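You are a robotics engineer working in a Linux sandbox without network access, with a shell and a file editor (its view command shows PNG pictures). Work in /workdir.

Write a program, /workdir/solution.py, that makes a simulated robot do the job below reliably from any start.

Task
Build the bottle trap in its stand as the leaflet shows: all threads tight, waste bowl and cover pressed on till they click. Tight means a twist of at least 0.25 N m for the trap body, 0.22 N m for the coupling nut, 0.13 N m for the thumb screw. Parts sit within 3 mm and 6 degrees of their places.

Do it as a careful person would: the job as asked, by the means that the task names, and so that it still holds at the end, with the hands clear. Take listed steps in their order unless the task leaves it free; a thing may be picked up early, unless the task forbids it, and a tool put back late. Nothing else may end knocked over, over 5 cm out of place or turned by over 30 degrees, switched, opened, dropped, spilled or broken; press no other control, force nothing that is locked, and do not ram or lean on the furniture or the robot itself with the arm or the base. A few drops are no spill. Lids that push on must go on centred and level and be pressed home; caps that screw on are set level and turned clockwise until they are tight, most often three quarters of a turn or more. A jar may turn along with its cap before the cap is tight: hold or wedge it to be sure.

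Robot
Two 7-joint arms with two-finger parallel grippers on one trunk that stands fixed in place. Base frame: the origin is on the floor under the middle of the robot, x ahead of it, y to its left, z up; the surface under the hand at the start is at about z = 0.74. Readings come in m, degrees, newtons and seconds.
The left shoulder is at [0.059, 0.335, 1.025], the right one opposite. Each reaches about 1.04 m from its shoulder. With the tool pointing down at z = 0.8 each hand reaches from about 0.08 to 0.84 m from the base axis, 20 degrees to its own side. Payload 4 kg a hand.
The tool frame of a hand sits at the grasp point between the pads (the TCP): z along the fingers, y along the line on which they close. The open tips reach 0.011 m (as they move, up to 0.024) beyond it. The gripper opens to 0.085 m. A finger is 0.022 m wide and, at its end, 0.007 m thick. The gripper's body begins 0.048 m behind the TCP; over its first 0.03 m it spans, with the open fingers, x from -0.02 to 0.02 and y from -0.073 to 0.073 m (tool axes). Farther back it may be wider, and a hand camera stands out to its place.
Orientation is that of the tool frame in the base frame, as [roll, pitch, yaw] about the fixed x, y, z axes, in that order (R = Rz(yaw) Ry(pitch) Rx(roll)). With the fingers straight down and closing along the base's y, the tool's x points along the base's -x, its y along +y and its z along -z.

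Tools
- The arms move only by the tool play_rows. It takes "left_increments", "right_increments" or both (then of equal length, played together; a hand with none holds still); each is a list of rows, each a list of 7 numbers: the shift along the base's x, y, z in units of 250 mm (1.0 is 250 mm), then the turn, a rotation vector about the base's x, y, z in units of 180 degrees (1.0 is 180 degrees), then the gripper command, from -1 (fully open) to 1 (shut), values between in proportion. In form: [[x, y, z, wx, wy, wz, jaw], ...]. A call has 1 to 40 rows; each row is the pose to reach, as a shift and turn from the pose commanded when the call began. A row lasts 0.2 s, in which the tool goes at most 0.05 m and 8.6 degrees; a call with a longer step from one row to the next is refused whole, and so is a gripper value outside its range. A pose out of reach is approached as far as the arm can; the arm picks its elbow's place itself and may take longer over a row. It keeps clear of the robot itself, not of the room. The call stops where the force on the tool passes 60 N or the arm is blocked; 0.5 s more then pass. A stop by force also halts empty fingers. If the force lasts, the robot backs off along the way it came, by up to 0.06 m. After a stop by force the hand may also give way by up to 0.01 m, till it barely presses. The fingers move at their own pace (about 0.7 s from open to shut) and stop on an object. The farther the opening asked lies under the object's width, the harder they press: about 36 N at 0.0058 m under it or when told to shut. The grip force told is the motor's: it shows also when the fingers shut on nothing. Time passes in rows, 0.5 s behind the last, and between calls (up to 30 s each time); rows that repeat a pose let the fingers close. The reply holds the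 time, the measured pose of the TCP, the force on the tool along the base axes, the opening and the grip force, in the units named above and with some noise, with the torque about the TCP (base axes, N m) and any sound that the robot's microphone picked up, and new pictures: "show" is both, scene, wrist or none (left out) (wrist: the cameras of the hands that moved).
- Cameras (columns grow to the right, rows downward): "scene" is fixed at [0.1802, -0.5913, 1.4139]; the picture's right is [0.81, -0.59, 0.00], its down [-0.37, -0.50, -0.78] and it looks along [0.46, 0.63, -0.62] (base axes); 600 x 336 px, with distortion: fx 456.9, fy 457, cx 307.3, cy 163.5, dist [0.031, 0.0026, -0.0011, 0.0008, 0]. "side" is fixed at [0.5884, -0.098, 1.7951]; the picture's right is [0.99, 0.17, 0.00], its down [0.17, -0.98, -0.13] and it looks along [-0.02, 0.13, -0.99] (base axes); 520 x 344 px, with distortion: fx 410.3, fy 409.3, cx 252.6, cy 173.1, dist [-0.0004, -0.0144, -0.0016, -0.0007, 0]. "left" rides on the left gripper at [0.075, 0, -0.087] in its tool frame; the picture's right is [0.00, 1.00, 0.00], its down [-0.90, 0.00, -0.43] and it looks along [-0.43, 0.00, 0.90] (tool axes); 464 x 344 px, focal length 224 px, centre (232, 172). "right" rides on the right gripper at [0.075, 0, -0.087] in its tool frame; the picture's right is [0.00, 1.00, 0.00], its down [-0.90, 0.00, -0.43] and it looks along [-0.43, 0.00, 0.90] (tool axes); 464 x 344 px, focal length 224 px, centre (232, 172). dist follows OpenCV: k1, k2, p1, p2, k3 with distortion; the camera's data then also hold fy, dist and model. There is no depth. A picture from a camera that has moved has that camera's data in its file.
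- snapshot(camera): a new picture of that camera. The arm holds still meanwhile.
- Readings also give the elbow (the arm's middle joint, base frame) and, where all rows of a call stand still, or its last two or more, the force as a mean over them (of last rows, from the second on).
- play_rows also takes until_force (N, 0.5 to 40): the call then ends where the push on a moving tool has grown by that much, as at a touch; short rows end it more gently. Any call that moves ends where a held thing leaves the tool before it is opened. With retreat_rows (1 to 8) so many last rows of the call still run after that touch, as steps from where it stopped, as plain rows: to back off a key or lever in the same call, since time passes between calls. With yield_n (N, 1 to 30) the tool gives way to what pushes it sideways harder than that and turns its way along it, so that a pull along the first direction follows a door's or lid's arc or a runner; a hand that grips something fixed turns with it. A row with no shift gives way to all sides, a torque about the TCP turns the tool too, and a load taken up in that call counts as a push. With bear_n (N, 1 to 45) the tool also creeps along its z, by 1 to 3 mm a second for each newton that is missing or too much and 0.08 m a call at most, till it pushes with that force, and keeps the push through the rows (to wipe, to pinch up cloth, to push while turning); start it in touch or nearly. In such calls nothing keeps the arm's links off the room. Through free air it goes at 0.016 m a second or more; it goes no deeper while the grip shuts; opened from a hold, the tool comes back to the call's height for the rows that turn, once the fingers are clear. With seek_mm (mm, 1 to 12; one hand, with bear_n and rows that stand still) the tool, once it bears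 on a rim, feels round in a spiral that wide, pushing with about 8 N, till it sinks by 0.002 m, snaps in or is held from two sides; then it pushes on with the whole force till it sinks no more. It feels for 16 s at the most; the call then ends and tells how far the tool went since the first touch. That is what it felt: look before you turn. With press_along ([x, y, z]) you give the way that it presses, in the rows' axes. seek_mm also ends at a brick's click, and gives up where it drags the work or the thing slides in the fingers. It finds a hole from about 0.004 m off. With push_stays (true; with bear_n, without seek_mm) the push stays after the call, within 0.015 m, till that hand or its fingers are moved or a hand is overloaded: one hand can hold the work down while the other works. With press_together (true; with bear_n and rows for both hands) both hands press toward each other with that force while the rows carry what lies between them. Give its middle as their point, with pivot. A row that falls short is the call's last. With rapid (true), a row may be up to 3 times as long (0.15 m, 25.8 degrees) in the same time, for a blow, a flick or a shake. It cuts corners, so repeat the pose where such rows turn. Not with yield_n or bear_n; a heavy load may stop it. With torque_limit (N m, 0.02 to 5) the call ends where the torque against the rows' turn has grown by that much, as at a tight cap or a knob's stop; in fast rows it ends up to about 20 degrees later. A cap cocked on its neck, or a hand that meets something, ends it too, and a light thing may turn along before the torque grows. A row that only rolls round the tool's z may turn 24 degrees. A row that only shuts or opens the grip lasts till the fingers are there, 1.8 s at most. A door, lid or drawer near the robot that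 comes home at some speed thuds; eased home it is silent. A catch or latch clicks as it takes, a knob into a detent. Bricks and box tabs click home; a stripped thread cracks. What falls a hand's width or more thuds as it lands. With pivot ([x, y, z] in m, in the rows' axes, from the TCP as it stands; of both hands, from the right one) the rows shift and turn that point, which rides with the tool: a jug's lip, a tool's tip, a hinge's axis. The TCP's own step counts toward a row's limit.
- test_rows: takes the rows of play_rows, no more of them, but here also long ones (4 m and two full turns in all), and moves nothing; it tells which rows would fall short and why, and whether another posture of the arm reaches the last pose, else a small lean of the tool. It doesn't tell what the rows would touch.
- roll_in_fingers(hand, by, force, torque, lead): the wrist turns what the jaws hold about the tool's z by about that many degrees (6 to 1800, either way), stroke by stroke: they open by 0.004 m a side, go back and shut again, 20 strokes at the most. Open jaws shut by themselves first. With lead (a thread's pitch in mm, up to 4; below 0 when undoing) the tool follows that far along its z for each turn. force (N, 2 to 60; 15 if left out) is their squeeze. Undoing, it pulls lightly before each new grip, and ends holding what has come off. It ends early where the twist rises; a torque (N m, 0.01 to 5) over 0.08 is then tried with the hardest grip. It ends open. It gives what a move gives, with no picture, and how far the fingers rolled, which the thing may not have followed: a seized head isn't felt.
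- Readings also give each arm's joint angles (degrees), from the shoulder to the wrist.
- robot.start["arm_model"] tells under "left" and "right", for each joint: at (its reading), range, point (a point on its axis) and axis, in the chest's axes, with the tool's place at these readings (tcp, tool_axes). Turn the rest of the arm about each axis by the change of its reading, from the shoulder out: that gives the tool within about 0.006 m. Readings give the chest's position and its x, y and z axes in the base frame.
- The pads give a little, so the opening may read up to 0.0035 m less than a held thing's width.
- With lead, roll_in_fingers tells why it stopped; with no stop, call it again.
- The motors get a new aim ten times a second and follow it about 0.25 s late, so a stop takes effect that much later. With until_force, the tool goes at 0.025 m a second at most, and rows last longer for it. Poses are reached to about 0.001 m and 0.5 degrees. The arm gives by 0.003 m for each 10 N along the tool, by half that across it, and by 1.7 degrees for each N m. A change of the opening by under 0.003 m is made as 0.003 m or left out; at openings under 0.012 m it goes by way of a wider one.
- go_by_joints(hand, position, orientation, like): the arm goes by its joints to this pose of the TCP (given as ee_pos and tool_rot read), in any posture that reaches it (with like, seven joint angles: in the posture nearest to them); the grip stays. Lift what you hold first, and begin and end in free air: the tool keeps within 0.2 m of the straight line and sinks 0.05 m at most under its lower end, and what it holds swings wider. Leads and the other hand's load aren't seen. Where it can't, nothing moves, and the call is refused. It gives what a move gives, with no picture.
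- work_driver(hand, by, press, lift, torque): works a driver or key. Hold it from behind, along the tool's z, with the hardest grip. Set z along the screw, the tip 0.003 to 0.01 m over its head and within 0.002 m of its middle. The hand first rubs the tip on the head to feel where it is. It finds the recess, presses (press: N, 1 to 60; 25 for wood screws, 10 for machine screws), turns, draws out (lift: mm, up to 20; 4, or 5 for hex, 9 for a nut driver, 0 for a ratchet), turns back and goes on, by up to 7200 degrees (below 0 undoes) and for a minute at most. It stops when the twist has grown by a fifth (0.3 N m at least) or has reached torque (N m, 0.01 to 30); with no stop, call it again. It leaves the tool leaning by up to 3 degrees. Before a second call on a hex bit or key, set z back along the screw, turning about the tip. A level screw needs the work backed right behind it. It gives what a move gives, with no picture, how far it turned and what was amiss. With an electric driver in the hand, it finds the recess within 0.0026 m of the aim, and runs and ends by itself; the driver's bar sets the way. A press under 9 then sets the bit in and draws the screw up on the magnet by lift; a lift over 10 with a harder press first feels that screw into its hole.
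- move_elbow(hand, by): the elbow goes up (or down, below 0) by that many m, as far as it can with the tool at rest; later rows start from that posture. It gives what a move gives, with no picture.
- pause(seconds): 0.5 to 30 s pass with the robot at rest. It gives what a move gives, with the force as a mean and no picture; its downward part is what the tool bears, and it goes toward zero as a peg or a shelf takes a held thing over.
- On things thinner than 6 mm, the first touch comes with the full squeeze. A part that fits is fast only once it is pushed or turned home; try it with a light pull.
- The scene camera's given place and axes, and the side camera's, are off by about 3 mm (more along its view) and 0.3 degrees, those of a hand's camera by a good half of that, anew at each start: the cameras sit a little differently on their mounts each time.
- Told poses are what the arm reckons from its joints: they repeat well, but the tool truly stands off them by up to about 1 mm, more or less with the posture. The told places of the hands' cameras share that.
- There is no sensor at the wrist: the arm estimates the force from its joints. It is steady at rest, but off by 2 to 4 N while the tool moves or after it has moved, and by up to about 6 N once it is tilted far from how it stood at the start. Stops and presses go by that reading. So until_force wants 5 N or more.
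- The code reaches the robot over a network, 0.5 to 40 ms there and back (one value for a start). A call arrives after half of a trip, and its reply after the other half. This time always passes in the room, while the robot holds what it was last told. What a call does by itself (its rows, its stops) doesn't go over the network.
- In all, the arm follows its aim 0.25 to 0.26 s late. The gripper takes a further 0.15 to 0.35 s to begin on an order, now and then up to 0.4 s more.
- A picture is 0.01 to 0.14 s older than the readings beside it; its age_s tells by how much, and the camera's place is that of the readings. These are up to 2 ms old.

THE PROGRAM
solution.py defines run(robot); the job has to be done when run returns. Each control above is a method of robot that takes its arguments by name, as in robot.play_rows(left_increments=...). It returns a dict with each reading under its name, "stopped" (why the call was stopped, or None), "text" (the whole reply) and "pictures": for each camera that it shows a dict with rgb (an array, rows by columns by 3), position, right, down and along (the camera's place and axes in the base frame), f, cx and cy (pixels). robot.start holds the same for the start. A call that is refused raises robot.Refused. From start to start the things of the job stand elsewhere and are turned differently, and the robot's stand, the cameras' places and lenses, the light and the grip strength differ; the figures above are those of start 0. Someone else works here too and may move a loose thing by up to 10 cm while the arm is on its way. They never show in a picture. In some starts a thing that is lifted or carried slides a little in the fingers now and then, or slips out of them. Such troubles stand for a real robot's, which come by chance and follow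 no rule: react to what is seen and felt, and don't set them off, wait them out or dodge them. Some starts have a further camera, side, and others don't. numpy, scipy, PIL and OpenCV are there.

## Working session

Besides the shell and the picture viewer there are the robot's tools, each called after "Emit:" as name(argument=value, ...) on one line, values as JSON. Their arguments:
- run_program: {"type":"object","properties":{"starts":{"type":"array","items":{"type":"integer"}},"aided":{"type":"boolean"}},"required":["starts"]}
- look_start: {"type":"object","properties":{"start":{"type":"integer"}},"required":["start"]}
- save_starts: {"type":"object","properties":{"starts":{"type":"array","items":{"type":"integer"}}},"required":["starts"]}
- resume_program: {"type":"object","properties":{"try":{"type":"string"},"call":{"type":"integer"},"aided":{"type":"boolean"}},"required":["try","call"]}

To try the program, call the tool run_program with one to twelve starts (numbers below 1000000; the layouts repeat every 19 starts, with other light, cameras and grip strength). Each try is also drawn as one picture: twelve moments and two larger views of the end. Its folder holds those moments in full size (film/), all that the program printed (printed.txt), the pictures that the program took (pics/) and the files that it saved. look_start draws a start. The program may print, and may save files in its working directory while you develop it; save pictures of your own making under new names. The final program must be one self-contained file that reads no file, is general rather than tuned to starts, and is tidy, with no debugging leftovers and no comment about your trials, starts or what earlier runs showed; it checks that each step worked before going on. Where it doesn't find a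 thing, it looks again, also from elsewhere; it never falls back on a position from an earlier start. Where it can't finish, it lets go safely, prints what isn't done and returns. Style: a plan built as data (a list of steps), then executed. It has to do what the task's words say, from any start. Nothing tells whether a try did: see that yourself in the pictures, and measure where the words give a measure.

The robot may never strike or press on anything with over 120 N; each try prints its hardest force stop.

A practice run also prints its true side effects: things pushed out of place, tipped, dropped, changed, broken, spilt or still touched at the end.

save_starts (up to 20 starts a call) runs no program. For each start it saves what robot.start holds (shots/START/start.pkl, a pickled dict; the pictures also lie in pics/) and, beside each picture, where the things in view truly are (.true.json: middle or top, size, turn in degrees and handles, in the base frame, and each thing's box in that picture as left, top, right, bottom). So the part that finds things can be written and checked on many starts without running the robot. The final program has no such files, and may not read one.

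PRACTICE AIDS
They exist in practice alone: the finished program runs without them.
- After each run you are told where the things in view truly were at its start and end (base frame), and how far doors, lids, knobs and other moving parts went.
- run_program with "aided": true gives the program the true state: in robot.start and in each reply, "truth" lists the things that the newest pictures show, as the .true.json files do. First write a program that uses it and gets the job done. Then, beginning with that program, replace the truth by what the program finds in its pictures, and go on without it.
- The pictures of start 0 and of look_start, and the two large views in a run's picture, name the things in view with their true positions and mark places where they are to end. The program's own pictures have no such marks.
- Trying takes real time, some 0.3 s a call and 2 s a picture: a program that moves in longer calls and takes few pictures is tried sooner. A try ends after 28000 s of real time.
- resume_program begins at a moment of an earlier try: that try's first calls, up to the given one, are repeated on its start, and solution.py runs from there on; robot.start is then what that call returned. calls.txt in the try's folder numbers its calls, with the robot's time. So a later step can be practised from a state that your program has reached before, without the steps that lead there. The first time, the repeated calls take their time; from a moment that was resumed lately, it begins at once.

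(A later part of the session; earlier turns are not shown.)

```bash
cd /workdir && sed -n 1,260p src/g_job.py
```

```text
# ---------------------------------------------------------------- handling

FITTING_PITCHES = (0, 3, -3, 6, -6, 9, -9, 13, -13, 18, -18, 25, -25)
RAISING_PITCHES = (40, -40, 50, -50, 60, -60, 70, -70)
CARRYING_PITCHES = (90, -90, 75, -75, 105, -105, 60, -60, 120, -120, 45, -45)
CAMERA_DIP = -0.5        # the camera's side of the hand may not point down more than this beside the tower
SPINS = np.arange(0, 360, 15)
SLIDES = np.array(list(itertools.product(range(-6, 7), (-1.5, 0, 1.5), range(-4, 15))))  # mm along and across the pads, and down
SLIDE_DOUBTS = 0.004 * (np.sum(SLIDES[:, :2] ** 2, 1) + np.abs(SLIDES[:, 2]) + np.minimum(SLIDES[:, 2], 0) ** 2)
NUDGES = [np.eye(4)] + [shift(*size * MM * turn(EZ, side)[:, 0]) for size, step in ((1, 90), (2, 45))
                        for side in range(0, 360, step)]
SHOVE = 45 * MM
KEY_NUDGES = [frame(turn(EZ, spin)) for spin in (3, -3, 7, -7)]


class TowerMoved(Trouble):
    """The stand is not where it was last seen."""


class Lost(Trouble):
    """A search of the whole table has not turned a part up."""


@dataclass(frozen=True)
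class Way:
    """How a part can be taken to a goal, and how awkward that is."""

    cost: float
    hand: Arm
    grasp: Grasp
    goal: np.ndarray


class Handler:
    """Both arms and what they know: looking, travelling, picking up and putting down."""

    def __init__(self, robot):
        self.hands = [Arm(robot, side) for side in ("left", "right")]
        self.scene, self.last_seen, self.used_grips = None, {}, []

    # -- getting about

    def above(self, hand, pose, relief, ceiling):
        """The pose, moved up or down so that the hand and its load just pass over everything."""
        for _ in range(2):
            points = apply(pose, hand.cloud())
            pose = hand.leaned(shift(z=max(ceiling - points[:, 2].min(), relief.lack(points))) @ pose)
        return pose

    def travel(self, hand, goal, down=True):
        """Goes up, across to above the goal and, unless told not to, straight to it."""
        relief, ceiling = self.scene.relief(), self.scene.top() + 20 * MM
        start, end = (self.above(hand, pose, relief, ceiling) for pose in (hand.aim, goal))
        start = start if start[2, 3] > hand.aim[2, 3] else hand.aim
        end = end if end[2, 3] > goal[2, 3] or not down else hand.leaned(goal)
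        path = [max(pose, self.above(hand, pose, relief, ceiling), key=lambda option: option[2, 3])
                for pose in hand.swing(start, end)]
        path = [hand.aim, start, *path] + [hand.leaned(goal)] * down
        hand.follow([pose for a, b in zip(path, path[1:]) if max(gap(a, b)) > 1e-4 for pose in hand.line(a, b, 0.048)])

    def park(self, hand):
        spot = np.array([0.43, 0.54 * hand.outward, 1.09])
        if np.linalg.norm(hand.aim[:3, 3] - spot) > 0.02:
            self.travel(hand, hand.rolled(frame(DOWN, spot), np.clip(hand.posture(hand.aim)[2], -100, 100)))
        hand.unwind()

    def other(self, hand):
        return self.hands[hand is self.hands[0]]

    # -- looking

    def look_round(self, hand, point):
        """Takes pictures to four sides from high above a point."""
        self.park(self.other(hand))
        pose = frame(DOWN, (point[0], point[1], max(self.scene.board[2, 3] + 0.21, self.scene.top() + 0.04)))
        views = []
        for roll in np.array([135, 45, -45, -135]) * np.copysign(1, hand.posture(hand.aim)[2]):
            self.travel(hand, hand.rolled(pose, roll))
            views.append(hand.look())
        return views

    def find_board(self):
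        """Finds the board and the stand from high up; returns each hand's pictures."""
        views = {hand: [] for hand in self.hands}
        level = TABLE_HEIGHT + BOARD_THICKNESS
        for x, y, yaw in ((0.54, 0.2, 0), (0.46, 0.28, 25), (0.6, 0.2, 180)):
            for hand in self.hands:
                goal = frame(tool_rotation(yaw * hand.outward), (x, y * hand.outward, level + 0.36))
                hand.follow(hand.swing(hand.aim, hand.leaned(goal)))
                views[hand].append(hand.look())
            seen = sum(views.values(), [])
            board_score, board = find_slab(BOARD, seen, ground_grid((0.6, 0, level), (0.4, 0.6), 5 * MM))
            stand_score, stand = find_slab(STAND, seen, ground_grid(board[:3, 3], (0.25, 0.4), 4 * MM))
            if board_score > 0.3 and stand_score > 0.5:
                board[2, 3] = stand[2, 3] = level
                self.scene = Scene(board, stand)
                self.scene.poses[PIPE] = stand
                return views
        raise Trouble("the board and the stand are not to be seen")

    def survey(self):
        """Finds everything, and on the way how each camera sits and how high each hand truly is."""
        views, found = self.find_board(), {}
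        for hand in self.hands:
            views[hand] += self.look_round(hand, self.scene.board[:3, 3] + 0.19 * hand.outward * EY)
            hand.tint = np.median([view.tint for view in views[hand]], 0)
            landmarks = [(FIXTURES, self.scene.board), (STAND.shape, self.scene.stand)]
            hand.mount = hand.mount @ rough_mount(views[hand], landmarks)
            for _ in range(2):
                hand.mount, landmarks = calibrate(views[hand], landmarks, hand.mount)
            found[hand] = [pose for _, pose in landmarks]
        board, stand = (blend(*pair, 0.5) for pair in zip(*found.values()))
        for hand in self.hands:
            offset = (stand - found[hand][1])[:3, 3] * (1, 1, 0)
            hand.correct(offset)
            for view in views[hand]:
                view.move(offset)
        self.scene, seen = Scene(board, stand), sum(views.values(), [])
        missing = self.scene.search(PARTS, seen, margin=0.12, afar=False)
        self.scene.map_backdrop(seen)
        if missing:
            self.search(missing)
        for hand in self.hands[::-1]:
            self.feel_board(hand, views[hand][-1])

    def feel_board(self, hand, view):
        """Touches a bare spot of the board, which tells the height of the finger tips."""
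        hand.opening = 0.03
        relief, level = self.scene.relief(), self.scene.board[2, 3] + tip_reach(hand.opening)
        spots = self.spots(self.scene.board[:3, 3] + 0.15 * hand.outward * EY)
        poses = (frame(tool_rotation(yaw), (*spot[:2], level + MM)) for spot in spots for yaw in (90, -90, 0, 180))
        pose = next((pose for pose in poses
                     if hand.effort(pose) < 3 and relief.room(apply(pose, hand.cloud())) > 10 * MM), None)
        if pose is None:
            raise Trouble("there is no bare spot on the board")
        self.park(self.other(hand))
        self.travel(hand, shift(z=0.02) @ pose)
        if not hand.feel(shift(z=-0.015) @ pose, 6, 1.5 * MM) or abs(hand.pose[2, 3] - level) > 8 * MM:
            raise Trouble("the board is not where it was seen")
        error = hand.pose[2, 3] - level
        hand.correct(-error * EZ)
        hand.mount = inverse(view.told) @ shift(z=error) @ view.told @ hand.mount
        hand.rise(0.03)

    def search(self, items):
        """Looks for parts: round where they were last, then over the whole board and beside it."""
        middle = self.scene.board[:3, 3]
        self.last_seen.update({item: self.scene.poses[item] for item in items if item in self.scene.poses})
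        points = [self.last_seen[item][:3, 3] for item in items if item in self.last_seen][:1]
        points += [middle + (x, y * side, 0) for x, y in ((0, 0.19), (0.06, 0.33)) for side in (1, -1)]
        views = []
        for point in points:
            views += self.look_round(min(self.hands, key=lambda hand: np.linalg.norm(hand.shoulder - point)), point)
            items = self.scene.search(items, views)
            if not items:
                return
        raise Lost("not to be seen: " + ", ".join(item.name for item in items))

    def confirm(self, view, item, neighbours=True):
        """Checks that the part, and those round it, are still where they were, as far as a new picture shows them."""
        scene, lost = self.scene, []
        for part, pose in scene.poses.items():
            near = neighbours and part not in scene.built and np.linalg.norm((pose - scene.poses[item])[:3, 3]) < 0.2
            others = scene.others(part)
            if (near or part is item) and view.shown(part, pose, others) > (0.3 if part is item else 0.8):
                score, found = track(part, pose, [view], others, 6 * MM, (6, 6, 0.5, 0.3, 0.3, 0.3 if part is CUP else 3))
                if score < 0.62 * scene.scores[part]:
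                    lost.append(part)
                elif part is item:
                    scene.poses[item] = found
        if lost:
            self.search(lost)
            for part in lost:
                scene.scores[part] *= 0.85 if gap(scene.poses[part], self.last_seen[part])[0] < 4 * MM else 1
            raise Trouble("moved: " + ", ".join(part.name for part in lost))

    # -- choosing a grip

    def spots(self, near):
        """Points all over the board, the nearest first."""
        spots = apply(self.scene.board, ground_grid((0, 0, 0), BOARD_HALF_SIZE - 0.035, 0.0275).reshape(-1, 3))
        return sorted(spots, key=lambda spot: np.linalg.norm(spot - near))

    def ring_grasps(self, ring, pose, anyhow):
        """Ways to hold the ring at this pose: for fitting it, or just anyhow."""
        slopes = [(spin, angle_between(pose[:3, :3] @ turn(EZ, spin)[:, 1], EZ) - 90) for spin in SPINS]
        if anyhow:
            return [replace(wall_pinch(ring, ring.height / 2 - depth * MM, spin, pitch, side, slope + lean),
                            cost=0.05 * abs(pitch) + 0.05 * abs(lean) + 0.03 * abs(slope) - 0.7 * depth)
                    for spin, slope in slopes for side in (1, -1) for depth in (1.5, 4)
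                    for pitch, lean in itertools.product((0, 20, -20, 40, -40), (0, 20, -20))]
        slopes = [(spin, abs(slope)) for spin, slope in slopes if abs(slope) < 22]
        if ring.soft:
            grip = max(ring.grip - 0.6 * sum(part is ring for part, _, _ in self.used_grips), 0.7) * MM
            return [replace(wall_pinch(ring, grip, spin, pitch, side), cost=0.4 * abs(pitch) + 0.1 * slope)
                    for pitch in FITTING_PITCHES[:9] for spin, slope in slopes for side in (1, -1)]
        to_rails = heading(pose[:3, 1]) - heading(self.scene.board[:3, 0])
        return [replace(clasp(ring.width * MM, ring.grip * MM, spin, pitch),
                        cost=0.15 * abs(pitch) + 0.1 * slope + 6 * (abs(wrap(to_rails + spin, 180)) > 38))
                for pitch in FITTING_PITCHES for spin, slope in slopes]

    def grasps(self, item, pose, anyhow=False):
        """Ways to hold the part at this pose with the fingers closing on the level: for fitting it, or just anyhow."""
        if item.is_ring:
            return self.ring_grasps(item, pose, anyhow)
        width, grip = item.width * MM, item.grip * MM
        down = heading(-pose[2, :3]) if pose[2, 2] < 0.999 else 0
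        spins = [spin for spin in down + SPINS if abs(pose[2, :3] @ turn(EZ, spin)[:, 1]) < 0.1]
        pitches = FITTING_PITCHES + (35, -35, 45, -45) * anyhow
        if pose[2, 2] < -0.9:
            width, flipped = item.span(0, item.foot_grip * MM) * MM, frame(turn(EY, 180))
            return [Grasp(flipped @ clasp(width, -item.foot_grip * MM, -spin, pitch).tool, width, 0.3 * abs(pitch))
                    for pitch in (pitches if anyhow else pitches[:7]) for spin in spins]
        grasps = [replace(clasp(width, grip, spin, pitch), cost=0.15 * abs(pitch))
                  for pitch in pitches for spin in spins if is_upright(pose)]
        if pose[2, 2] > 0.97 or not (anyhow or item in (BODY, SCREW)):
            return grasps

        def depth_below(height):
            point = apply(pose, EZ * height)
            return point[2] - (self.scene.top(item) if self.scene.on_tower(pose) else self.scene.floor(point)) - 2 * MM

        holds = [(width, grip - item.proud * MM, 0), (width, grip, 0.5)]
        if anyhow:
            holds += [(item.span(middle, 12 * MM) * MM, middle - PAD_HALF_WIDTH, 20 * abs(middle - item.height / 2))
                      for middle in np.arange(0, item.height + 2 * MM, 4 * MM)
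                      if item.span(middle, 12 * MM) < item.span(middle, 5 * MM) + 1]
        for width, height, cost in holds:
            grasps += [replace(clasp(width, height, down + 180 * (pitch < 0), pitch, depth_below(height + PAD_HALF_WIDTH)),
                               cost=cost + 0.03 * abs(abs(pitch) - (90 if anyhow else 45)))
                       for pitch in (CARRYING_PITCHES if anyhow else RAISING_PITCHES)]
        if anyhow and abs(pose[2, 2]) < 0.4 and item.height + JAW_ROOM < FULL_OPENING:
            ways = itertools.product((0, 8, -8, 20, -20, 40, -40), (3, -0.5), (0, 3.5, -3.5, 7, -7), (1, -1))
            grasps += [replace(end_pinch(item.height, down + lean, past_axis * MM, aside * MM, side),
                               cost=3 + 0.03 * abs(lean) - 0.3 * past_axis + 0.1 * abs(aside))
                       for lean, past_axis, aside, side in ways]
        return grasps

    def choose(self, item, pose, goals, lift=0.0, anyhow=False):
        """The handiest way to take the part from the pose to one of the goals and the lift above it, or None."""
        scene = self.scene
        at_part, at_goal = (scene.relief(item, *scene.built * (scene.on_tower(place) and is_upright(place)))
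                            for place in (pose, goals[0]))

        def crowding(relief, place, grasp):
            room = relief.room(apply(place @ grasp.tool, hand_cloud(grasp.opening)))
            return 0.25 * (relief.MARGINS[0] - room) / MM if room else np.inf

        def repeats(hand, grasp):
            return sum(part is item and user is hand and gap(used.tool, grasp.tool)[1] < 20
                       for part, user, used in self.used_grips)

        def snags(grasp):
            fingers = apply(grasp.tool, hand_cloud(grasp.width + JAW_ROOM / 2))
            fingers = fingers[np.linalg.norm(fingers - item.shape.middle, axis=1) < item.shape.reach + 0.02]
            return any(item.shape.contains(fingers + height * place[2, :3]).any()
                       for height in np.arange(0, item.height, 6 * MM) for place in (pose, goals[0]))

        grasps = [grasp for grasp in self.grasps(item, pose, anyhow) if grasp.tool[2, 0] > CAMERA_DIP or not scene.on_tower(goals[0])]
        tools, ends = np.reshape([grasp.tool for grasp in grasps], (-1, 4, 4)), np.array([goals, shift(z=lift) @ goals])
```

```bash
cd /workdir && sed -n 261,500p src/g_job.py
```

```text
        options = [(grasp.cost + effort + repeats(hand, grasp), hand, grasp)
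                   for hand in self.hands for grasp, effort in zip(grasps, hand.effort(pose @ tools))]
        best, least = None, np.inf
        for cost, hand, grasp in sorted(options, key=lambda option: option[0]):
            if cost >= least:
                break
            efforts = hand.effort(ends @ grasp.tool).max(0)
            efforts += scene.on_tower(goals[0]) * np.maximum((ends[0] @ grasp.tool)[:, 0, 0], 0)
            cost += crowding(at_part, pose, grasp) if cost + efforts.min() < least else 0
            if cost + efforts.min() >= least or snags(grasp):
                continue
            for index in np.argsort(efforts)[:40]:
                total = cost + efforts[index]
                total += crowding(at_goal, goals[index], grasp) if total < least else 0
                if total < least:
                    best, least = Way(total, hand, grasp, goals[index]), total
        return best

    # -- picking up and putting down

    def pick(self, item, way):
        """Goes to the part, looks again, grips it and lifts it."""
        scene, hand, grasp = self.scene, way.hand, way.grasp
        self.used_grips.append((item, hand, grasp))
        self.park(self.other(hand))
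        hand.opening = grasp.opening
        self.travel(hand, scene.poses[item] @ grasp.tool, down=False)
        self.confirm(hand.look(), item)
        tool = scene.poses[item] @ grasp.tool
        hover = apply(scene.poses[item], item.shape.cloud)[:, 2].max() + 20 * MM - apply(tool, hand.cloud())[:, 2].min()
        hand.move(hand.leaned(shift(z=hover) @ tool))
        self.confirm(hand.look(), item, neighbours=False)
        tool = scene.poses[item] @ grasp.tool
        hand.settle(hand.leaned(shift(z=hover - 15 * MM) @ tool))
        if hand.feel(tool, step=4 * MM) and hand.pose[2, 3] > tool[2, 3] + MM:
            raise Trouble(f"the fingers met something beside the {item.name}")
        hand.settle(tool)
        self.last_seen[item] = scene.poses.pop(item)
        hand.grip(item, grasp.width)
        in_hand, middle = inverse(hand.pose) @ self.last_seen[item], EZ * apply(grasp.tool, EZ * tip_reach(grasp.width))[2]
        in_hand[1, 3] += apply(inverse(grasp.tool), middle)[1] - apply(in_hand, middle)[1]
        hand.held, hand.in_hand = item, in_hand
        hand.rise(0.03, 0.01)

    def check_held(self, hand, view):
        """Measures how the part sits in the fingers."""
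        item = hand.held
        if not hand.holds():
            raise Trouble(f"the {item.name} has left the fingers")
        pose, axes = view.tool @ hand.in_hand, view.tool[:3, :3]
        tips = apply(view.tool, EZ * tip_reach(hand.width))
        slides = SLIDES @ [unit(np.cross(axes[:, 1], EZ)), axes[:, 1], -EZ] * MM
        unseen = np.abs(unit(slides) @ unit(tips - view.eye)) > 0.9
        slack = (1, 1, 0.7, 3 if item.soft else 0.3, 0.4, 0.5)
        firm = fit(item.shape, pose, [view], slack, radius=3, axes=axes, centre=tips)
        finds = [(max(agreement(item, firm, [view])[0], CONVINCING) + 0.03, firm)]
        for tilt in (0,) if item is SCREW else (0, 4, -4, 8, -8) if item.soft else (0, 4, -4, 9, -9, 16, -16):
            tilted = turned_about(pose, tips, turn(axes[:, 0 if item.soft else 1], tilt))
            best = np.argmax(agreement(item, tilted, [view], (), slides) - SLIDE_DOUBTS - unseen)
            slid = fit(item.shape, shift(*slides[best]) @ tilted, [view], slack, radius=3, axes=axes, centre=tips)
            finds.append((agreement(item, slid, [view])[0] - SLIDE_DOUBTS[best] - (0.003 if item.soft else 0.008) * abs(tilt), slid))
        pose = max(finds, key=lambda find: find[0])[1]
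        hand.in_hand = inverse(view.tool) @ (keyed(pose, [view]) if item is CUP else pose)

    def withdraw(self, hand):
        """Opens the fingers a little and lifts them clear."""
        if hand.force[2] > 4:
            hand.play([shift(z=0.3 * MM) @ hand.pose])
        if hand.opening < hand.width - MM or hand.width < MM:
            hand.set_opening(hand.width + JAW_ROOM)
        lack = self.scene.relief().lack(apply(hand.aim, hand.cloud()))
        if lack > 0:
            hand.rise(lack + 10 * MM, 0.02)

    def let_go(self, hand, pose=None):
        """Opens the fingers and lifts them over the part, which stays at the pose."""
        self.scene.poses[hand.held] = self.last_seen[hand.held] = hand.load if pose is None else pose
        hand.held = None
        self.withdraw(hand)

    def put_down(self, hand, goal):
        """Sets the held part down at the goal."""
        self.travel(hand, goal @ inverse(hand.in_hand), down=False)
        self.check_held(hand, hand.look())
        tool = goal @ inverse(hand.in_hand)
        hand.move(hand.leaned(shift(z=12 * MM) @ tool))
        hand.feel(shift(z=-4 * MM) @ tool, 6, 1.5 * MM)
        self.let_go(hand, goal)

    def put_away(self, hand):
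        """Finds a place for the held part and sets it down there, the way up that it came."""
        item, relief, cloud = hand.held, self.scene.relief(), hand_cloud(hand.held_width + JAW_ROOM)

        def cost(place):
            tool = place @ inverse(hand.in_hand)
            return hand.effort(tool) - relief.room(apply(tool, cloud)) / MM

        near = self.scene.board[:3, 3] + 0.2 * hand.outward * EY
        self.put_down(hand, min(itertools.islice(self.free_places(item, self.last_seen[item], near), 150), key=cost))

    def free_places(self, item, pose, near):
        """Poses on the board at which the part has room when it is this way up, the nearest to a point first."""
        relief, rest = self.scene.relief(item), frame(pose[:3, :3])
        rest = shift(*-apply(rest, item.shape.middle)[:2], -apply(rest, item.shape.cloud)[:, 2].min()) @ rest
        for spot in self.spots(near):
            for spin in SPINS[::2]:
                place = frame(turn(EZ, spin), spot) @ rest
                points = apply(place, item.shape.samples)
                if relief.room(points + 2 * MM * EZ) > 10 * MM and self.scene.floor(points).min() > spot[2] - MM:
                    yield place

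    def relocate(self, item, drawback, upright=False):
        """Carries a part to a free place with a small drawback, or stands it up there; returns whether it could."""
        pose = self.scene.poses[item]
        if not self.choose(item, pose, [pose], anyhow=True):
            return False
        places = self.free_places(item, np.eye(4) if upright else pose, pose[:3, 3])
        places = ((drawback(place), place) for place in places)
        places = sorted(itertools.islice((pair for pair in places if pair[0] < np.inf), 80), key=lambda pair: pair[0])
        for first in range(0, len(places), 10):
            way = self.choose(item, pose, [place for _, place in places[first:first + 10]], anyhow=True)
            if way:
                self.pick(item, way)
                self.put_down(way.hand, way.goal)
                self.search([item])
                return True
        return False

    def shove(self, item):
        """Pushes a part toward free room with the shut fingers; returns whether there was a way to."""
        scene, fist, options = self.scene, hand_cloud(0.0), []
        if scene.on_tower(scene.poses[item]):
            return False
        points = apply(scene.poses[item], item.shape.cloud)
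        with_it, without_it, middle = scene.relief(), scene.relief(item), points.mean(0)
        for along in (turn(EZ, spin)[:, 0] for spin in SPINS):
            goal = middle + SHOVE * along
            off_the_edge = scene.floor(goal + 0.02 * along) < scene.board[2, 3] - MM and along[0] < 0.3
            if off_the_edge or not all(without_it.room(points + share * SHOVE * along + 0.01 * EZ) for share in (0.5, 1)):
                continue
            behind = middle + (np.min((points - middle) @ along) - 18 * MM) * along
            for share, yaw, pitch in itertools.product((0.3, 0.55, 0.8), SPINS[::3], (0, 20, -20, 40, -40)):
                tips = (*behind[:2], points[:, 2].min() + share * np.ptp(points[:, 2]))
                start = frame(tool_rotation(yaw, pitch), tips) @ shift(z=-tip_reach(0.0))
                path = np.array([shift(*length * along) @ start for length in np.linspace(0, SHOVE + 10 * MM, 4)])
                cost = 3 * share + 0.03 * abs(pitch) - 60 * np.linalg.norm((goal - scene.stand[:3, 3])[:2])
                options += [(cost + hand.effort(path).max(), hand, path) for hand in self.hands]
        for cost, hand, path in sorted(options, key=lambda option: option[0]):
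            if cost < np.inf and with_it.room(apply(path[0], fist)) and all(without_it.room(apply(pose, fist)) for pose in path):
                self.park(self.other(hand))
                hand.opening = 0.0
                self.travel(hand, shift(z=np.ptp(points[:, 2]) + 0.02) @ path[0])
                if not hand.feel(path[0], step=4 * MM):
                    hand.feel(path[-1], 12, 4 * MM)
                hand.move(blend(hand.pose, path[0], 0.2))
                hand.rise(item.shape.reach * 2)
                self.search([item])
                return True
        return False

    def turn_over(self, item):
        """Takes a part that stands on its head by its foot and sets it down with the other hand; returns whether it could."""
        way = self.choose(item, self.scene.poses[item], [self.scene.poses[item]])
        if way:
            self.pick(item, way)
            self.pass_on(way.hand, self.other(way.hand), item.width * MM, clasp(item.width * MM, item.grip * MM).tool)
            self.last_seen[item] = np.eye(4)
            self.put_away(self.other(way.hand))
            self.scene.fallen.discard(item)
            self.search([item])
        return bool(way)

    def pass_on(self, giver, taker, width, grasp):
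        """Holds a part out to the other hand, which takes it from the far end with its fingers crosswise."""
        item, height = giver.held, max(1.1, self.scene.top() + 0.13)
        self.travel(giver, frame(tool_rotation(90 * giver.outward, -90), (0.47, 0.02 * giver.outward, height)))
        self.check_held(giver, giver.look())
        tool = min((giver.load @ frame(turn(EZ, heading(giver.in_hand[0, :3]) + side)) @ grasp for side in (90, -90)),
                   key=lambda tool: taker.effort(tool) - tool[0, 0])
        taker.opening = min(width + 2 * JAW_ROOM, FULL_OPENING)
        self.travel(taker, tool @ shift(z=-0.1))
        taker.settle(tool @ shift(z=-0.04))
        taker.feel(tool, step=4 * MM)
        taker.grip(item, width)
        taker.held, taker.in_hand, giver.held = item, inverse(taker.pose) @ giver.load, None
        giver.set_opening(giver.width + 2 * JAW_ROOM)
        giver.move(giver.aim @ shift(z=-0.1))
        self.park(giver)

    def gauge(self, hand, place, ledge):
        """Touches the ledge beside a hole with the held part, which tells how far it sticks out of the fingers."""
        tool = shift(z=ledge - place[2, 3]) @ place @ shift(x=6 * MM) @ inverse(hand.in_hand)
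        hand.settle(hand.leaned(shift(z=15 * MM) @ tool))
        if not hand.feel(shift(z=-8 * MM) @ tool, 6, 1.5 * MM):
            raise Trouble(f"the {hand.held.name} does not reach down as far as it should")
        hand.in_hand = hand.in_hand @ shift(z=ledge - hand.load[2, 3])
        hand.rise(3 * MM)

    def lower(self, hand, place, rim, nudges, press_on):
        """Lowers the held part by feel, with each nudge in turn; returns whether it got to its place."""
        home = place[2, 3] + min(15 * MM, (rim - place[2, 3]) / 2)
        for nudge in nudges:
            tool = place @ nudge @ inverse(hand.in_hand)
            hand.settle(hand.leaned(shift(z=rim + 2.5 * MM - place[2, 3]) @ tool))
            hand.feel(shift(z=-press_on) @ tool, step=2 * MM)
            if hand.load[2, 3] < home:
                return True
            hand.rise(rim + 3 * MM - hand.load[2, 3], 0.01)
        return False

    def line_up(self, hand, goal, rim, find_base):
        """Looks at the held part and at the rim from beside it, then brings the part over the rim."""
        def hover(base):
            return shift(z=rim + 8 * MM - (base @ goal)[2, 3]) @ base @ goal @ inverse(hand.in_hand)

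        over = hover(find_base())
        aside = shift(*(-55 * MM * unit(over[:3, 0] * (1, 1, 0)))) @ over
        lack = max(self.scene.relief(*self.scene.built).lack(apply(aside, hand.cloud())), 10 * MM)
        if gap(hand.aim, over)[0] < 0.02:
            hand.move(hand.leaned(shift(z=lack) @ over))
            hand.move(hand.leaned(shift(z=lack) @ aside))
        else:
            self.travel(hand, shift(z=lack) @ aside)
        view = hand.look()
        self.check_held(hand, view)
        base = find_base([view], [(hand.held.shape, view.tool @ hand.in_hand)])
        hand.move(hand.leaned(shift(z=lack) @ hover(base)))
        hand.move(hand.leaned(hover(base)))
        return base @ goal
```

```bash
cd /workdir && cat src/h_build.py
```

```text
# ---------------------------------------------------------------- building

STIFFNESS = 1.5 / MM     # newtons of push for each metre that the aim lies below the hand
WEDGING = 26 * MM        # an aim this much lower bears down with some 23 N and firms the grip on the thumb screw
STROKE = 270.0
OUTLET_HEADING = -73.0   # in the stand; three turns and a bit later the outlet points as in the leaflet


class Misplaced(Trouble):
    """A close look has shown that a part is not in its place."""


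class Builder(Handler):
    """The skills that the plan calls for."""

    # -- the tower in the stand

    def seat(self, item, spin=0.0, above=0.0):
        return self.scene.stand @ frame(turn(EZ, spin), EZ * (item.seat + above) * MM)

    def spin(self, pose):
        return heading(pose[:3, 0]) - heading(self.scene.stand[:3, 0])

    def rim(self, step):
        return self.scene.stand[2, 3] + step.rim * MM

    def nearest_hand(self):
        return min(self.hands, key=lambda hand: np.linalg.norm(hand.shoulder - self.scene.stand[:3, 3]))

    def find_tower(self, guide, views=(), load=()):
        """The stand's pose; with pictures, the tower is first moved to where they show the guide."""
        scene = self.scene
        if not views:
            return scene.stand
        others = [*scene.others(), *load]
        stand_shows = guide is STAND or max(view.shown(STAND, scene.stand, others) for view in views) > 0.3
        if stand_shows:
            score, stand = track(STAND, scene.stand, views, others, 8 * MM, (5, 5, 0.3, 0.05, 0.05, 3))
            if score < CONVINCING:
                raise TowerMoved("the stand is not where it was")
            if guide is STAND or np.greater(gap(stand, scene.stand), (2 * MM, 2)).any():
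                scene.move_tower(stand)
        if guide is not STAND:
            pose, others = scene.poses[guide], [*scene.others(guide), *load]
            topmost = [(item.shape, scene.poses[item]) for item in {guide, *scene.built[-3:]}]
            found = clearest(topmost, views, 4 * MM, load) @ pose
            found = fit(guide.shape, found, views, (1, 1, 0.3, 0.05, 0.05, 0.05), others, 2)
            if not stand_shows and agreement(guide, found, views, others)[0] < 0.35 * scene.scores[guide]:
                raise TowerMoved(f"the {guide.name} is not where it was")
            scene.move_tower(shift(*(found - pose)[:2, 3]) @ scene.stand)
        return scene.stand

    def refind_tower(self):
        scene, spot = self.scene, self.scene.stand[:3, 3]
        load = [(item.shape, inverse(scene.stand) @ scene.poses[item]) for item in scene.built]
        score, stand = find_slab(STAND, self.look_round(self.nearest_hand(), spot), ground_grid(spot, (0.2, 0.2), 4 * MM), load)
        if score < CONVINCING:
            raise TowerMoved("the stand is not to be seen")
        scene.move_tower(stand)

    def look_at_tower(self, hand, height):
        """Takes slanting pictures of the tower from three sides, between the open fingers."""
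        self.park(self.other(hand))
        hand.opening, views = FULL_OPENING, []
        over = frame(DOWN, (*self.scene.stand[:2, 3], height + 35 * MM))
        for roll in np.array([120, 0, -120]) * np.copysign(1, hand.posture(hand.aim)[2]):
            self.travel(hand, hand.rolled(over, roll) @ shift(x=50 * MM))
            views.append(hand.look())
        return views

    def inspect(self, hand, item):
        """Whether a picture shows the part in the tower as the scene has it."""
        scene, view = self.scene, hand.look()
        pose, others = scene.poses[item], scene.others(item)
        found = fit(item.shape, pose, [view], (2, 2, 3, 3, 3, 3), others)
        score = agreement(item, found, [view], others)[0]
        return score > 0.55 * scene.scores[item] and gap(found, pose)[0] < 2.5 * MM and angle_between(found[:3, 2], EZ) < 3

    def examine(self, hand, step):
        """Finds out whether the step's part is in its place, hangs on the tower or is not there at all."""
        item, scene = step.part, self.scene
        scene.poses[item] = self.seat(item, above=step.rim - item.seat)
        try:
            self.withdraw(hand)
            views = self.look_at_tower(hand, self.rim(step) + item.height)
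        finally:
            del scene.poses[item]
        self.find_tower(step.guide, views)
        seat, others, options = self.seat(item, self.spin(self.last_seen[item]), item.proud), scene.others(), []
        radius, travel = item.shape.cloud[:, 1].max(), self.rim(step) - seat[2, 3]
        tilts = (5, 11, 19, 30, 42) + (57, 73, 90, 123) * (item is SCREW)
        for tilt, side in [(0, 0), *itertools.product(tilts, range(0, 360, 30))]:
            hinge = turn(EZ, side)
            pose = seat @ turned_about(np.eye(4), radius * hinge[:, 0], turn(hinge[:, 1], tilt))
            asides = np.arange(4 * MM, -9 * MM - 0.6 * item.height * np.hypot(*pose[:2, 2]), -4 * MM) if tilt > 15 else (0,)
            moves = np.array([seat[:3, :3] @ hinge @ (aside, 0, up) for aside in asides
                              for up in np.arange(0, max(travel - radius * np.radians(tilt), 0) + 3 * MM, 2 * MM)])
            scores = agreement(item, pose, views, others, moves)
            options.append((scores.max() + 0.05 * (tilt == 0), shift(*moves[scores.argmax()]) @ pose))
        poses = [fit(item.shape, pose, views, (1.5, 1.5, 2, 3, 3, 3), others)
                 for _, pose in sorted(options, key=lambda option: -option[0])[:3]]
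        score, pose = max(((agreement(item, pose, views, others)[0] * (1.12 if pose is seat else 1), pose)
                           for pose in (seat, *poses)), key=lambda find: find[0])
        if score < 0.5 * scene.scores[item]:
            return
        if pose[2, 3] + radius * np.radians(angle_between(pose[:3, 2], EZ)) < seat[2, 3] + (4 if item.soft else 2.5) * MM:
            scene.built.append(item)
            pose = seat
        scene.poses[item] = pose

    # -- putting parts in

    def place(self, step):
        """Puts a part in its place in the tower."""
        item, scene = step.part, self.scene
        if item in scene.built:
            return
        if len(scene.poses) < len(PARTS):
            self.search([part for part in PARTS if part not in scene.poses])
        if item.is_ring and scene.on_tower(scene.poses[item]):
            hand = self.level_ring(step)
        else:
            hand, goal = self.fetch(step)
            (self.drop_over if item.soft else self.insert)(hand, goal, step)
        if item.is_ring or item is SCREW or not self.inspect(hand, item):
            self.examine(hand, step)
        else:
            scene.built.append(item)
        if item not in scene.built:
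            raise Misplaced(f"the {item.name} does not sit right")

    def way_in(self, step, pose):
        """The way by which the step's part gets from this pose to its place, or None."""
        item = step.part
        spins = {CUP: SPINS[::4], BODY: [OUTLET_HEADING]}.get(item, SPINS)
        goals = [self.seat(item, spin, item.proud + step.early) for spin in spins]
        return self.choose(item, pose, goals, self.rim(step) + 8 * MM - goals[0][2, 3])

    def make_way(self, step):
        """Stands the step's part up or moves it to where it can be taken, or else its nearest neighbour farther off."""
        scene, part = self.scene, step.part
        pose, spot = scene.poses[part], apply(scene.poses[part], part.shape.middle)

        def to_tower(place):
            return getattr(self.way_in(step, place), "cost", np.inf)

        def to_its_foot(place):
            foot = (*apply(place, part.shape.middle)[:2], scene.board[2, 3])
            goals = [frame(turn(EZ, spin), foot) for spin in SPINS[::2]]
            return getattr(self.choose(part, place, goals, anyhow=True), "cost", np.inf)

        def to_be_lifted(place):
            return getattr(self.choose(part, place, [place]), "cost", np.inf)

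        def out_of_the_way(place):
            return 0 if np.linalg.norm(place[:3, 3] - spot) > 0.19 else np.inf

        def distance(item):
            return np.linalg.norm(apply(scene.poses[item], item.shape.samples) - spot, axis=1).min()

        if pose[2, 2] < -0.9:
            moved = self.turn_over(part) or self.relocate(part, to_be_lifted)
        elif part is SCREW or part.is_ring or is_upright(pose):
            moved = self.relocate(part, to_tower)
        else:
            moved = self.relocate(part, to_tower, upright=True) or self.relocate(part, to_its_foot)
        if moved:
            return
        if not scene.on_tower(pose):
            self.search([part])
            if np.linalg.norm(apply(scene.poses[part], part.shape.middle) - spot) > 3 * MM:
                return
        neighbours = sorted((item for item in scene.poses if item not in (part, *scene.built) and distance(item) < 0.15), key=distance)
        if not (part in scene.fallen and self.shove(part) or any(self.relocate(item, out_of_the_way) for item in neighbours)
                or self.shove(part)):
            raise Trouble(f"no hand can get at the {part.name}")

    def fetch(self, step):
        """Picks the step's part up; returns the hand and the part's place in the stand's frame."""
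        item, scene = step.part, self.scene
        for _ in range(6):
            way = self.way_in(step, scene.poses[item])
            if way:
                self.pick(item, way)
                return way.hand, inverse(scene.stand) @ way.goal
            self.make_way(step)
        raise Trouble(f"no hand can get at the {item.name}")

    def insert(self, hand, goal, step):
        """Takes the held part to its place and lets go; where it sticks, it is lined up anew, then nudged about."""
        item, rim, find_base = step.part, self.rim(step), partial(self.find_tower, step.guide)
        for nudges in (NUDGES[:1], NUDGES[:1], KEY_NUDGES * (item is CUP) + NUDGES[1:5], NUDGES[5:]):
            place, mouth = self.line_up(hand, goal, rim, find_base), rim
            if step.ledge:
                mouth = self.scene.stand[2, 3] + step.ledge * MM
                self.gauge(hand, place, mouth)
            if self.lower(hand, place, mouth, nudges, 0 if step.early else 4 * MM):
                return self.let_go(hand, frame(turn(EZ, heading(hand.load[:3, 0])), place[:3, 3] - step.early * MM * EZ))
            hand.rise(rim + 8 * MM - hand.load[2, 3], 0.01)
        raise Trouble(f"the {item.name} does not go in")

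    def drop_over(self, hand, goal, step):
        """Lets a rubber ring go with the finger tips just above the rim."""
        item, rim = step.part, self.rim(step)
        place = self.line_up(hand, goal, rim, partial(self.find_tower, step.guide))
        self.check_held(hand, hand.look())
        tool = place @ inverse(hand.in_hand)
        tool = shift(z=rim + 0.5 * MM - apply(tool, hand_cloud(hand.held_width))[:, 2].min()) @ tool
        hand.settle(shift(z=(item.grip + 1.5) * MM) @ tool)
        hand.settle(tool)
        self.let_go(hand)

    def level_ring(self, step):
        """Pins the sides of a hanging ring to the rim, turns it level, draws its high side over the edge and down."""
        item, seat, pose = step.part, self.seat(step.part), self.scene.poses[step.part]
        outside, pose = np.ptp(item.shape.cloud[:, 0]), frame(pose[:3, :3], (*seat[:2, 3], pose[2, 3]))
        hinge = unit(np.cross(pose[:3, 2], EZ))
        rot = turn(hinge, angle_between(pose[:3, 2], EZ)) @ pose[:3, :3]
        level = frame(rot, pose[:3, 3] + MM * EZ + 2.5 * MM * np.cross(hinge, EZ))
        options = [(hand, pinch(outside, -1.5 * MM, heading(hinge @ pose[:3, :3]) + side, pitch).tool, abs(pitch))
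                   for hand in self.hands for side in (90, -90) for pitch in range(-45, 46, 5)]
        hand, grasp, _ = min(options, key=lambda option: 0.1 * option[2] + sum(
            option[0].effort(place @ option[1]) for place in (pose, level)))
        self.park(self.other(hand))
        hand.opening = outside + JAW_ROOM
        self.travel(hand, shift(z=self.rim(step) + 0.03 - pose[2, 3]) @ pose @ grasp)
        hand.feel(pose @ grasp, step=4 * MM)
        hand.settle(pose @ grasp)
        hand.set_opening(outside - 3 * MM)
        hand.play([blend(pose, level, share) @ grasp for share in np.arange(1, 9) / 8])
        lowest = min(level[2, 3], max(seat[2, 3] + 2.5 * MM, level[2, 3] - 15 * MM))
        hand.feel(frame(rot, (*seat[:2, 3], lowest)) @ grasp, 12, 1.5 * MM)
        hand.set_opening(outside + JAW_ROOM)
        self.withdraw(hand)
        return hand

    # -- pressing and screwing

    def reach_for(self, hand, item, roll):
        """Brings the open fingers round a part in the tower; returns the pose in which they are to close."""
        scene, grasp = self.scene, clasp(item.width * MM, item.grip * MM).tool
        hand.opening = item.width * MM + JAW_ROOM
        self.travel(hand, shift(z=item.height - item.grip * MM + 25 * MM) @ hand.rolled(scene.poses[item] @ grasp, roll))
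        self.find_tower(item, [hand.look()], [(HAND_BULK, self.other(hand).pose)])
        tool = hand.rolled(scene.poses[item] @ grasp, roll)
        hand.settle(hand.leaned(shift(z=item.height - item.grip * MM + 5 * MM) @ tool))
        if hand.feel(tool) and hand.pose[2, 3] > tool[2, 3] + 2 * MM:
            raise Trouble(f"the fingers met something beside the {item.name}")
        return tool

    def press(self, step):
        """Pushes a part down, a little harder each time, until it clicks."""
        item, hand = step.part, self.nearest_hand()
        self.park(self.other(hand))
        tool = self.reach_for(hand, item, np.clip(hand.posture(hand.aim)[2], -90, 90))
        hand.settle(tool)
        hand.grip(item, item.width * MM)
        light = hand.force[2]
        while not hand.clicked and hand.force[2] - light < step.push and hand.aim[2, 3] > tool[2, 3] - 0.035:
            hand.play([shift(z=-2.5 * MM) @ hand.aim] * 3)
        self.withdraw(hand)
        if not hand.clicked:
            raise Trouble(f"the {item.name} did not click")
        hand.clicked, self.scene.poses[item] = False, self.seat(item)

    @contextmanager
    def steadying(self, hand):
        """Holds the waste bowl from the side, the camera above the fingers, while something else is done."""
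        scene = self.scene

        def hold(yaw):
            rot = tool_rotation(yaw, -90)
            return frame(rot, apply(scene.poses[BOWL], EZ * 20 * MM) - 8 * MM * rot[:, 2])

        yaw = min(hand.outward * np.arange(60, 165, 15), key=lambda yaw: hand.effort(hold(yaw)))
        self.park(self.other(hand))
        hand.opening = 0.075
        self.travel(hand, hold(yaw) @ shift(z=-0.08))
        self.find_tower(FIBRE_WASHER, [hand.look()])
        try:
            hand.settle(hold(yaw) @ shift(z=-0.04))
            hand.feel(hold(yaw), step=4 * MM)
            hand.grip(BOWL, 0.05)
            yield
        finally:
            self.withdraw(self.other(hand))
            hand.set_opening(0.075)
            hand.move(hand.aim @ shift(z=-0.08))

    def screw(self, step):
        """Turns a part clockwise, stroke by stroke, until it has twice borne well over the twist that it needs."""
        hand, proofs = self.nearest_hand(), 0
        self.park(self.other(hand))
        self.reach_for(hand, step.part, -STROKE / 2)
        for _ in range(16):
            proofs += self.stroke(hand, step) > 1.3 * step.torque
            if proofs == 2:
                break
        self.withdraw(hand)
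        if proofs < 2 or self.degrees_left(step) > 180:
            raise Trouble(f"the {step.part.name} is not tight")

    def wring(self, step):
        """Runs a thin screw in, then bears down and turns on until it has three times borne the twist that it needs."""
        item, hand, proofs = step.part, self.nearest_hand(), 0
        self.park(self.other(hand))
        with self.steadying(self.other(hand)):
            self.reach_for(hand, item, -STROKE / 2)
            for _ in range(int(np.ceil(self.degrees_left(step) / STROKE - 0.01))):
                self.bear_and_roll(hand, step, 1.5 * MM, 20)
            for _ in range(8):
                self.bear_and_roll(hand, step, WEDGING, 8)
                proofs += self.bears_twist(hand, step)
                if proofs == 3:
                    break
        self.withdraw(hand)
        if not proofs:
            raise Trouble(f"the {item.name} is not tight")

    def take_hold(self, hand, item, roll):
        """Rolls the open fingers back round a part in the tower and grips it; returns the pose in which they closed."""
        start = hand.rolled(self.scene.poses[item] @ clasp(item.width * MM, item.grip * MM).tool, roll)
        hand.roll(roll - hand.posture(hand.aim)[2], 20)
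        hand.settle(start)
        hand.grip(item, item.width * MM)
        return start

    def note_turn(self, step, degrees):
        """Takes it that the step's part has gone this far down its thread."""
        spin, left = self.spin(self.scene.poses[step.part]) - degrees, max(0.0, self.degrees_left(step) - degrees)
        self.scene.poses[step.part] = self.seat(step.part, spin, left / 360 * step.lead)

    def bear_and_roll(self, hand, step, depth, pace):
        """One whole stroke, aimed this much lower, at this many degrees a row; the fingers slip where the part stops."""
        start = self.take_hold(hand, step.part, -STROKE / 2)
        hand.play([shift(z=-depth) @ start] * 2)
        stopped = hand.roll(STROKE, pace)
        hand.play([shift(z=(start - hand.pose)[2, 3]) @ hand.pose] * 2)
        hand.set_opening(step.part.width * MM + JAW_ROOM)
        if stopped:
            raise Trouble(f"the {step.part.name} could not be turned ({stopped})")
        self.note_turn(step, STROKE)

    def bears_twist(self, hand, step):
        """Whether the twist that the part needs can be put on it."""
        self.take_hold(hand, step.part, 0)
        hand.read(hand.robot.roll_in_fingers(hand=hand.side, by=120, force=60, torque=step.torque, lead=step.lead))
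        hand.aim, tight = hand.pose, "torque asked" in (hand.reply["stopped"] or "")
        hand.set_opening(step.part.width * MM + JAW_ROOM)
        return tight

    def degrees_left(self, step):
        return 360 * (self.scene.poses[step.part] - self.seat(step.part))[2, 3] / MM / step.lead

    def stroke(self, hand, step):
        """Turns back, grips, turns on and lets go; returns the twist that the part bore at the end."""
        item, left = step.part, self.degrees_left(step)
        length, start = min(STROKE, left + 90), self.take_hold(hand, item, -STROKE / 2)
        fast, slack, held = np.clip(left - 60, 0, length), hand.torque[2], None

        def bear(share):
            hand.play([shift(z=-share * step.push / STIFFNESS) @ hand.pose] * 2)

        bear(0.3)
        stopped = hand.roll(fast, 20, torque_limit=0.6)
        if fast < length and not stopped:
            bear(1)
            stopped = hand.roll(length - fast, 2.5, torque_limit=1.5 * step.torque)
        if stopped or length > left:
            bear(1)
            for _ in range(10):
                hand.play([hand.aim @ frame(turn(EZ, 1.5))] * 3)
                if hand.torque[2] - slack > 2.1 * step.torque:
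                    break
            held = hand.torque[2]
        self.note_turn(step, (heading(start[:3, 0]) - heading(hand.pose[:3, 0]) + 20) % 360 - 20)
        hand.play([hand.pose])
        hand.set_opening(item.width * MM + JAW_ROOM)
        return 0.0 if held is None else held - hand.torque[2]

    # -- troubles

    def clear_hands(self):
        """Puts down what the hands hold and takes them out of the way."""
        for hand in sorted(self.hands, key=lambda hand: (hand.holds(), hand.pose[2, 2])):
            hand.rest()
            hand.aim = hand.pose
            if hand.holds():
                self.put_away(hand)
            lost = hand.held
            if lost:
                self.scene.fallen.add(lost)
                self.let_go(hand)
            self.withdraw(hand)
            self.park(hand)
            self.scene.poses.pop(lost, None)

    def recover(self, step, trouble):
        """Clears the hands and finds the tower, and a part that got lost over it, again."""
        self.clear_hands()
        if isinstance(trouble, TowerMoved):
            self.refind_tower()
        pose = self.scene.poses.get(step.part)
        if step.part not in self.scene.built and (pose is None or self.scene.on_tower(pose)) and not isinstance(trouble, Misplaced):
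            self.examine(self.nearest_hand(), step)
```

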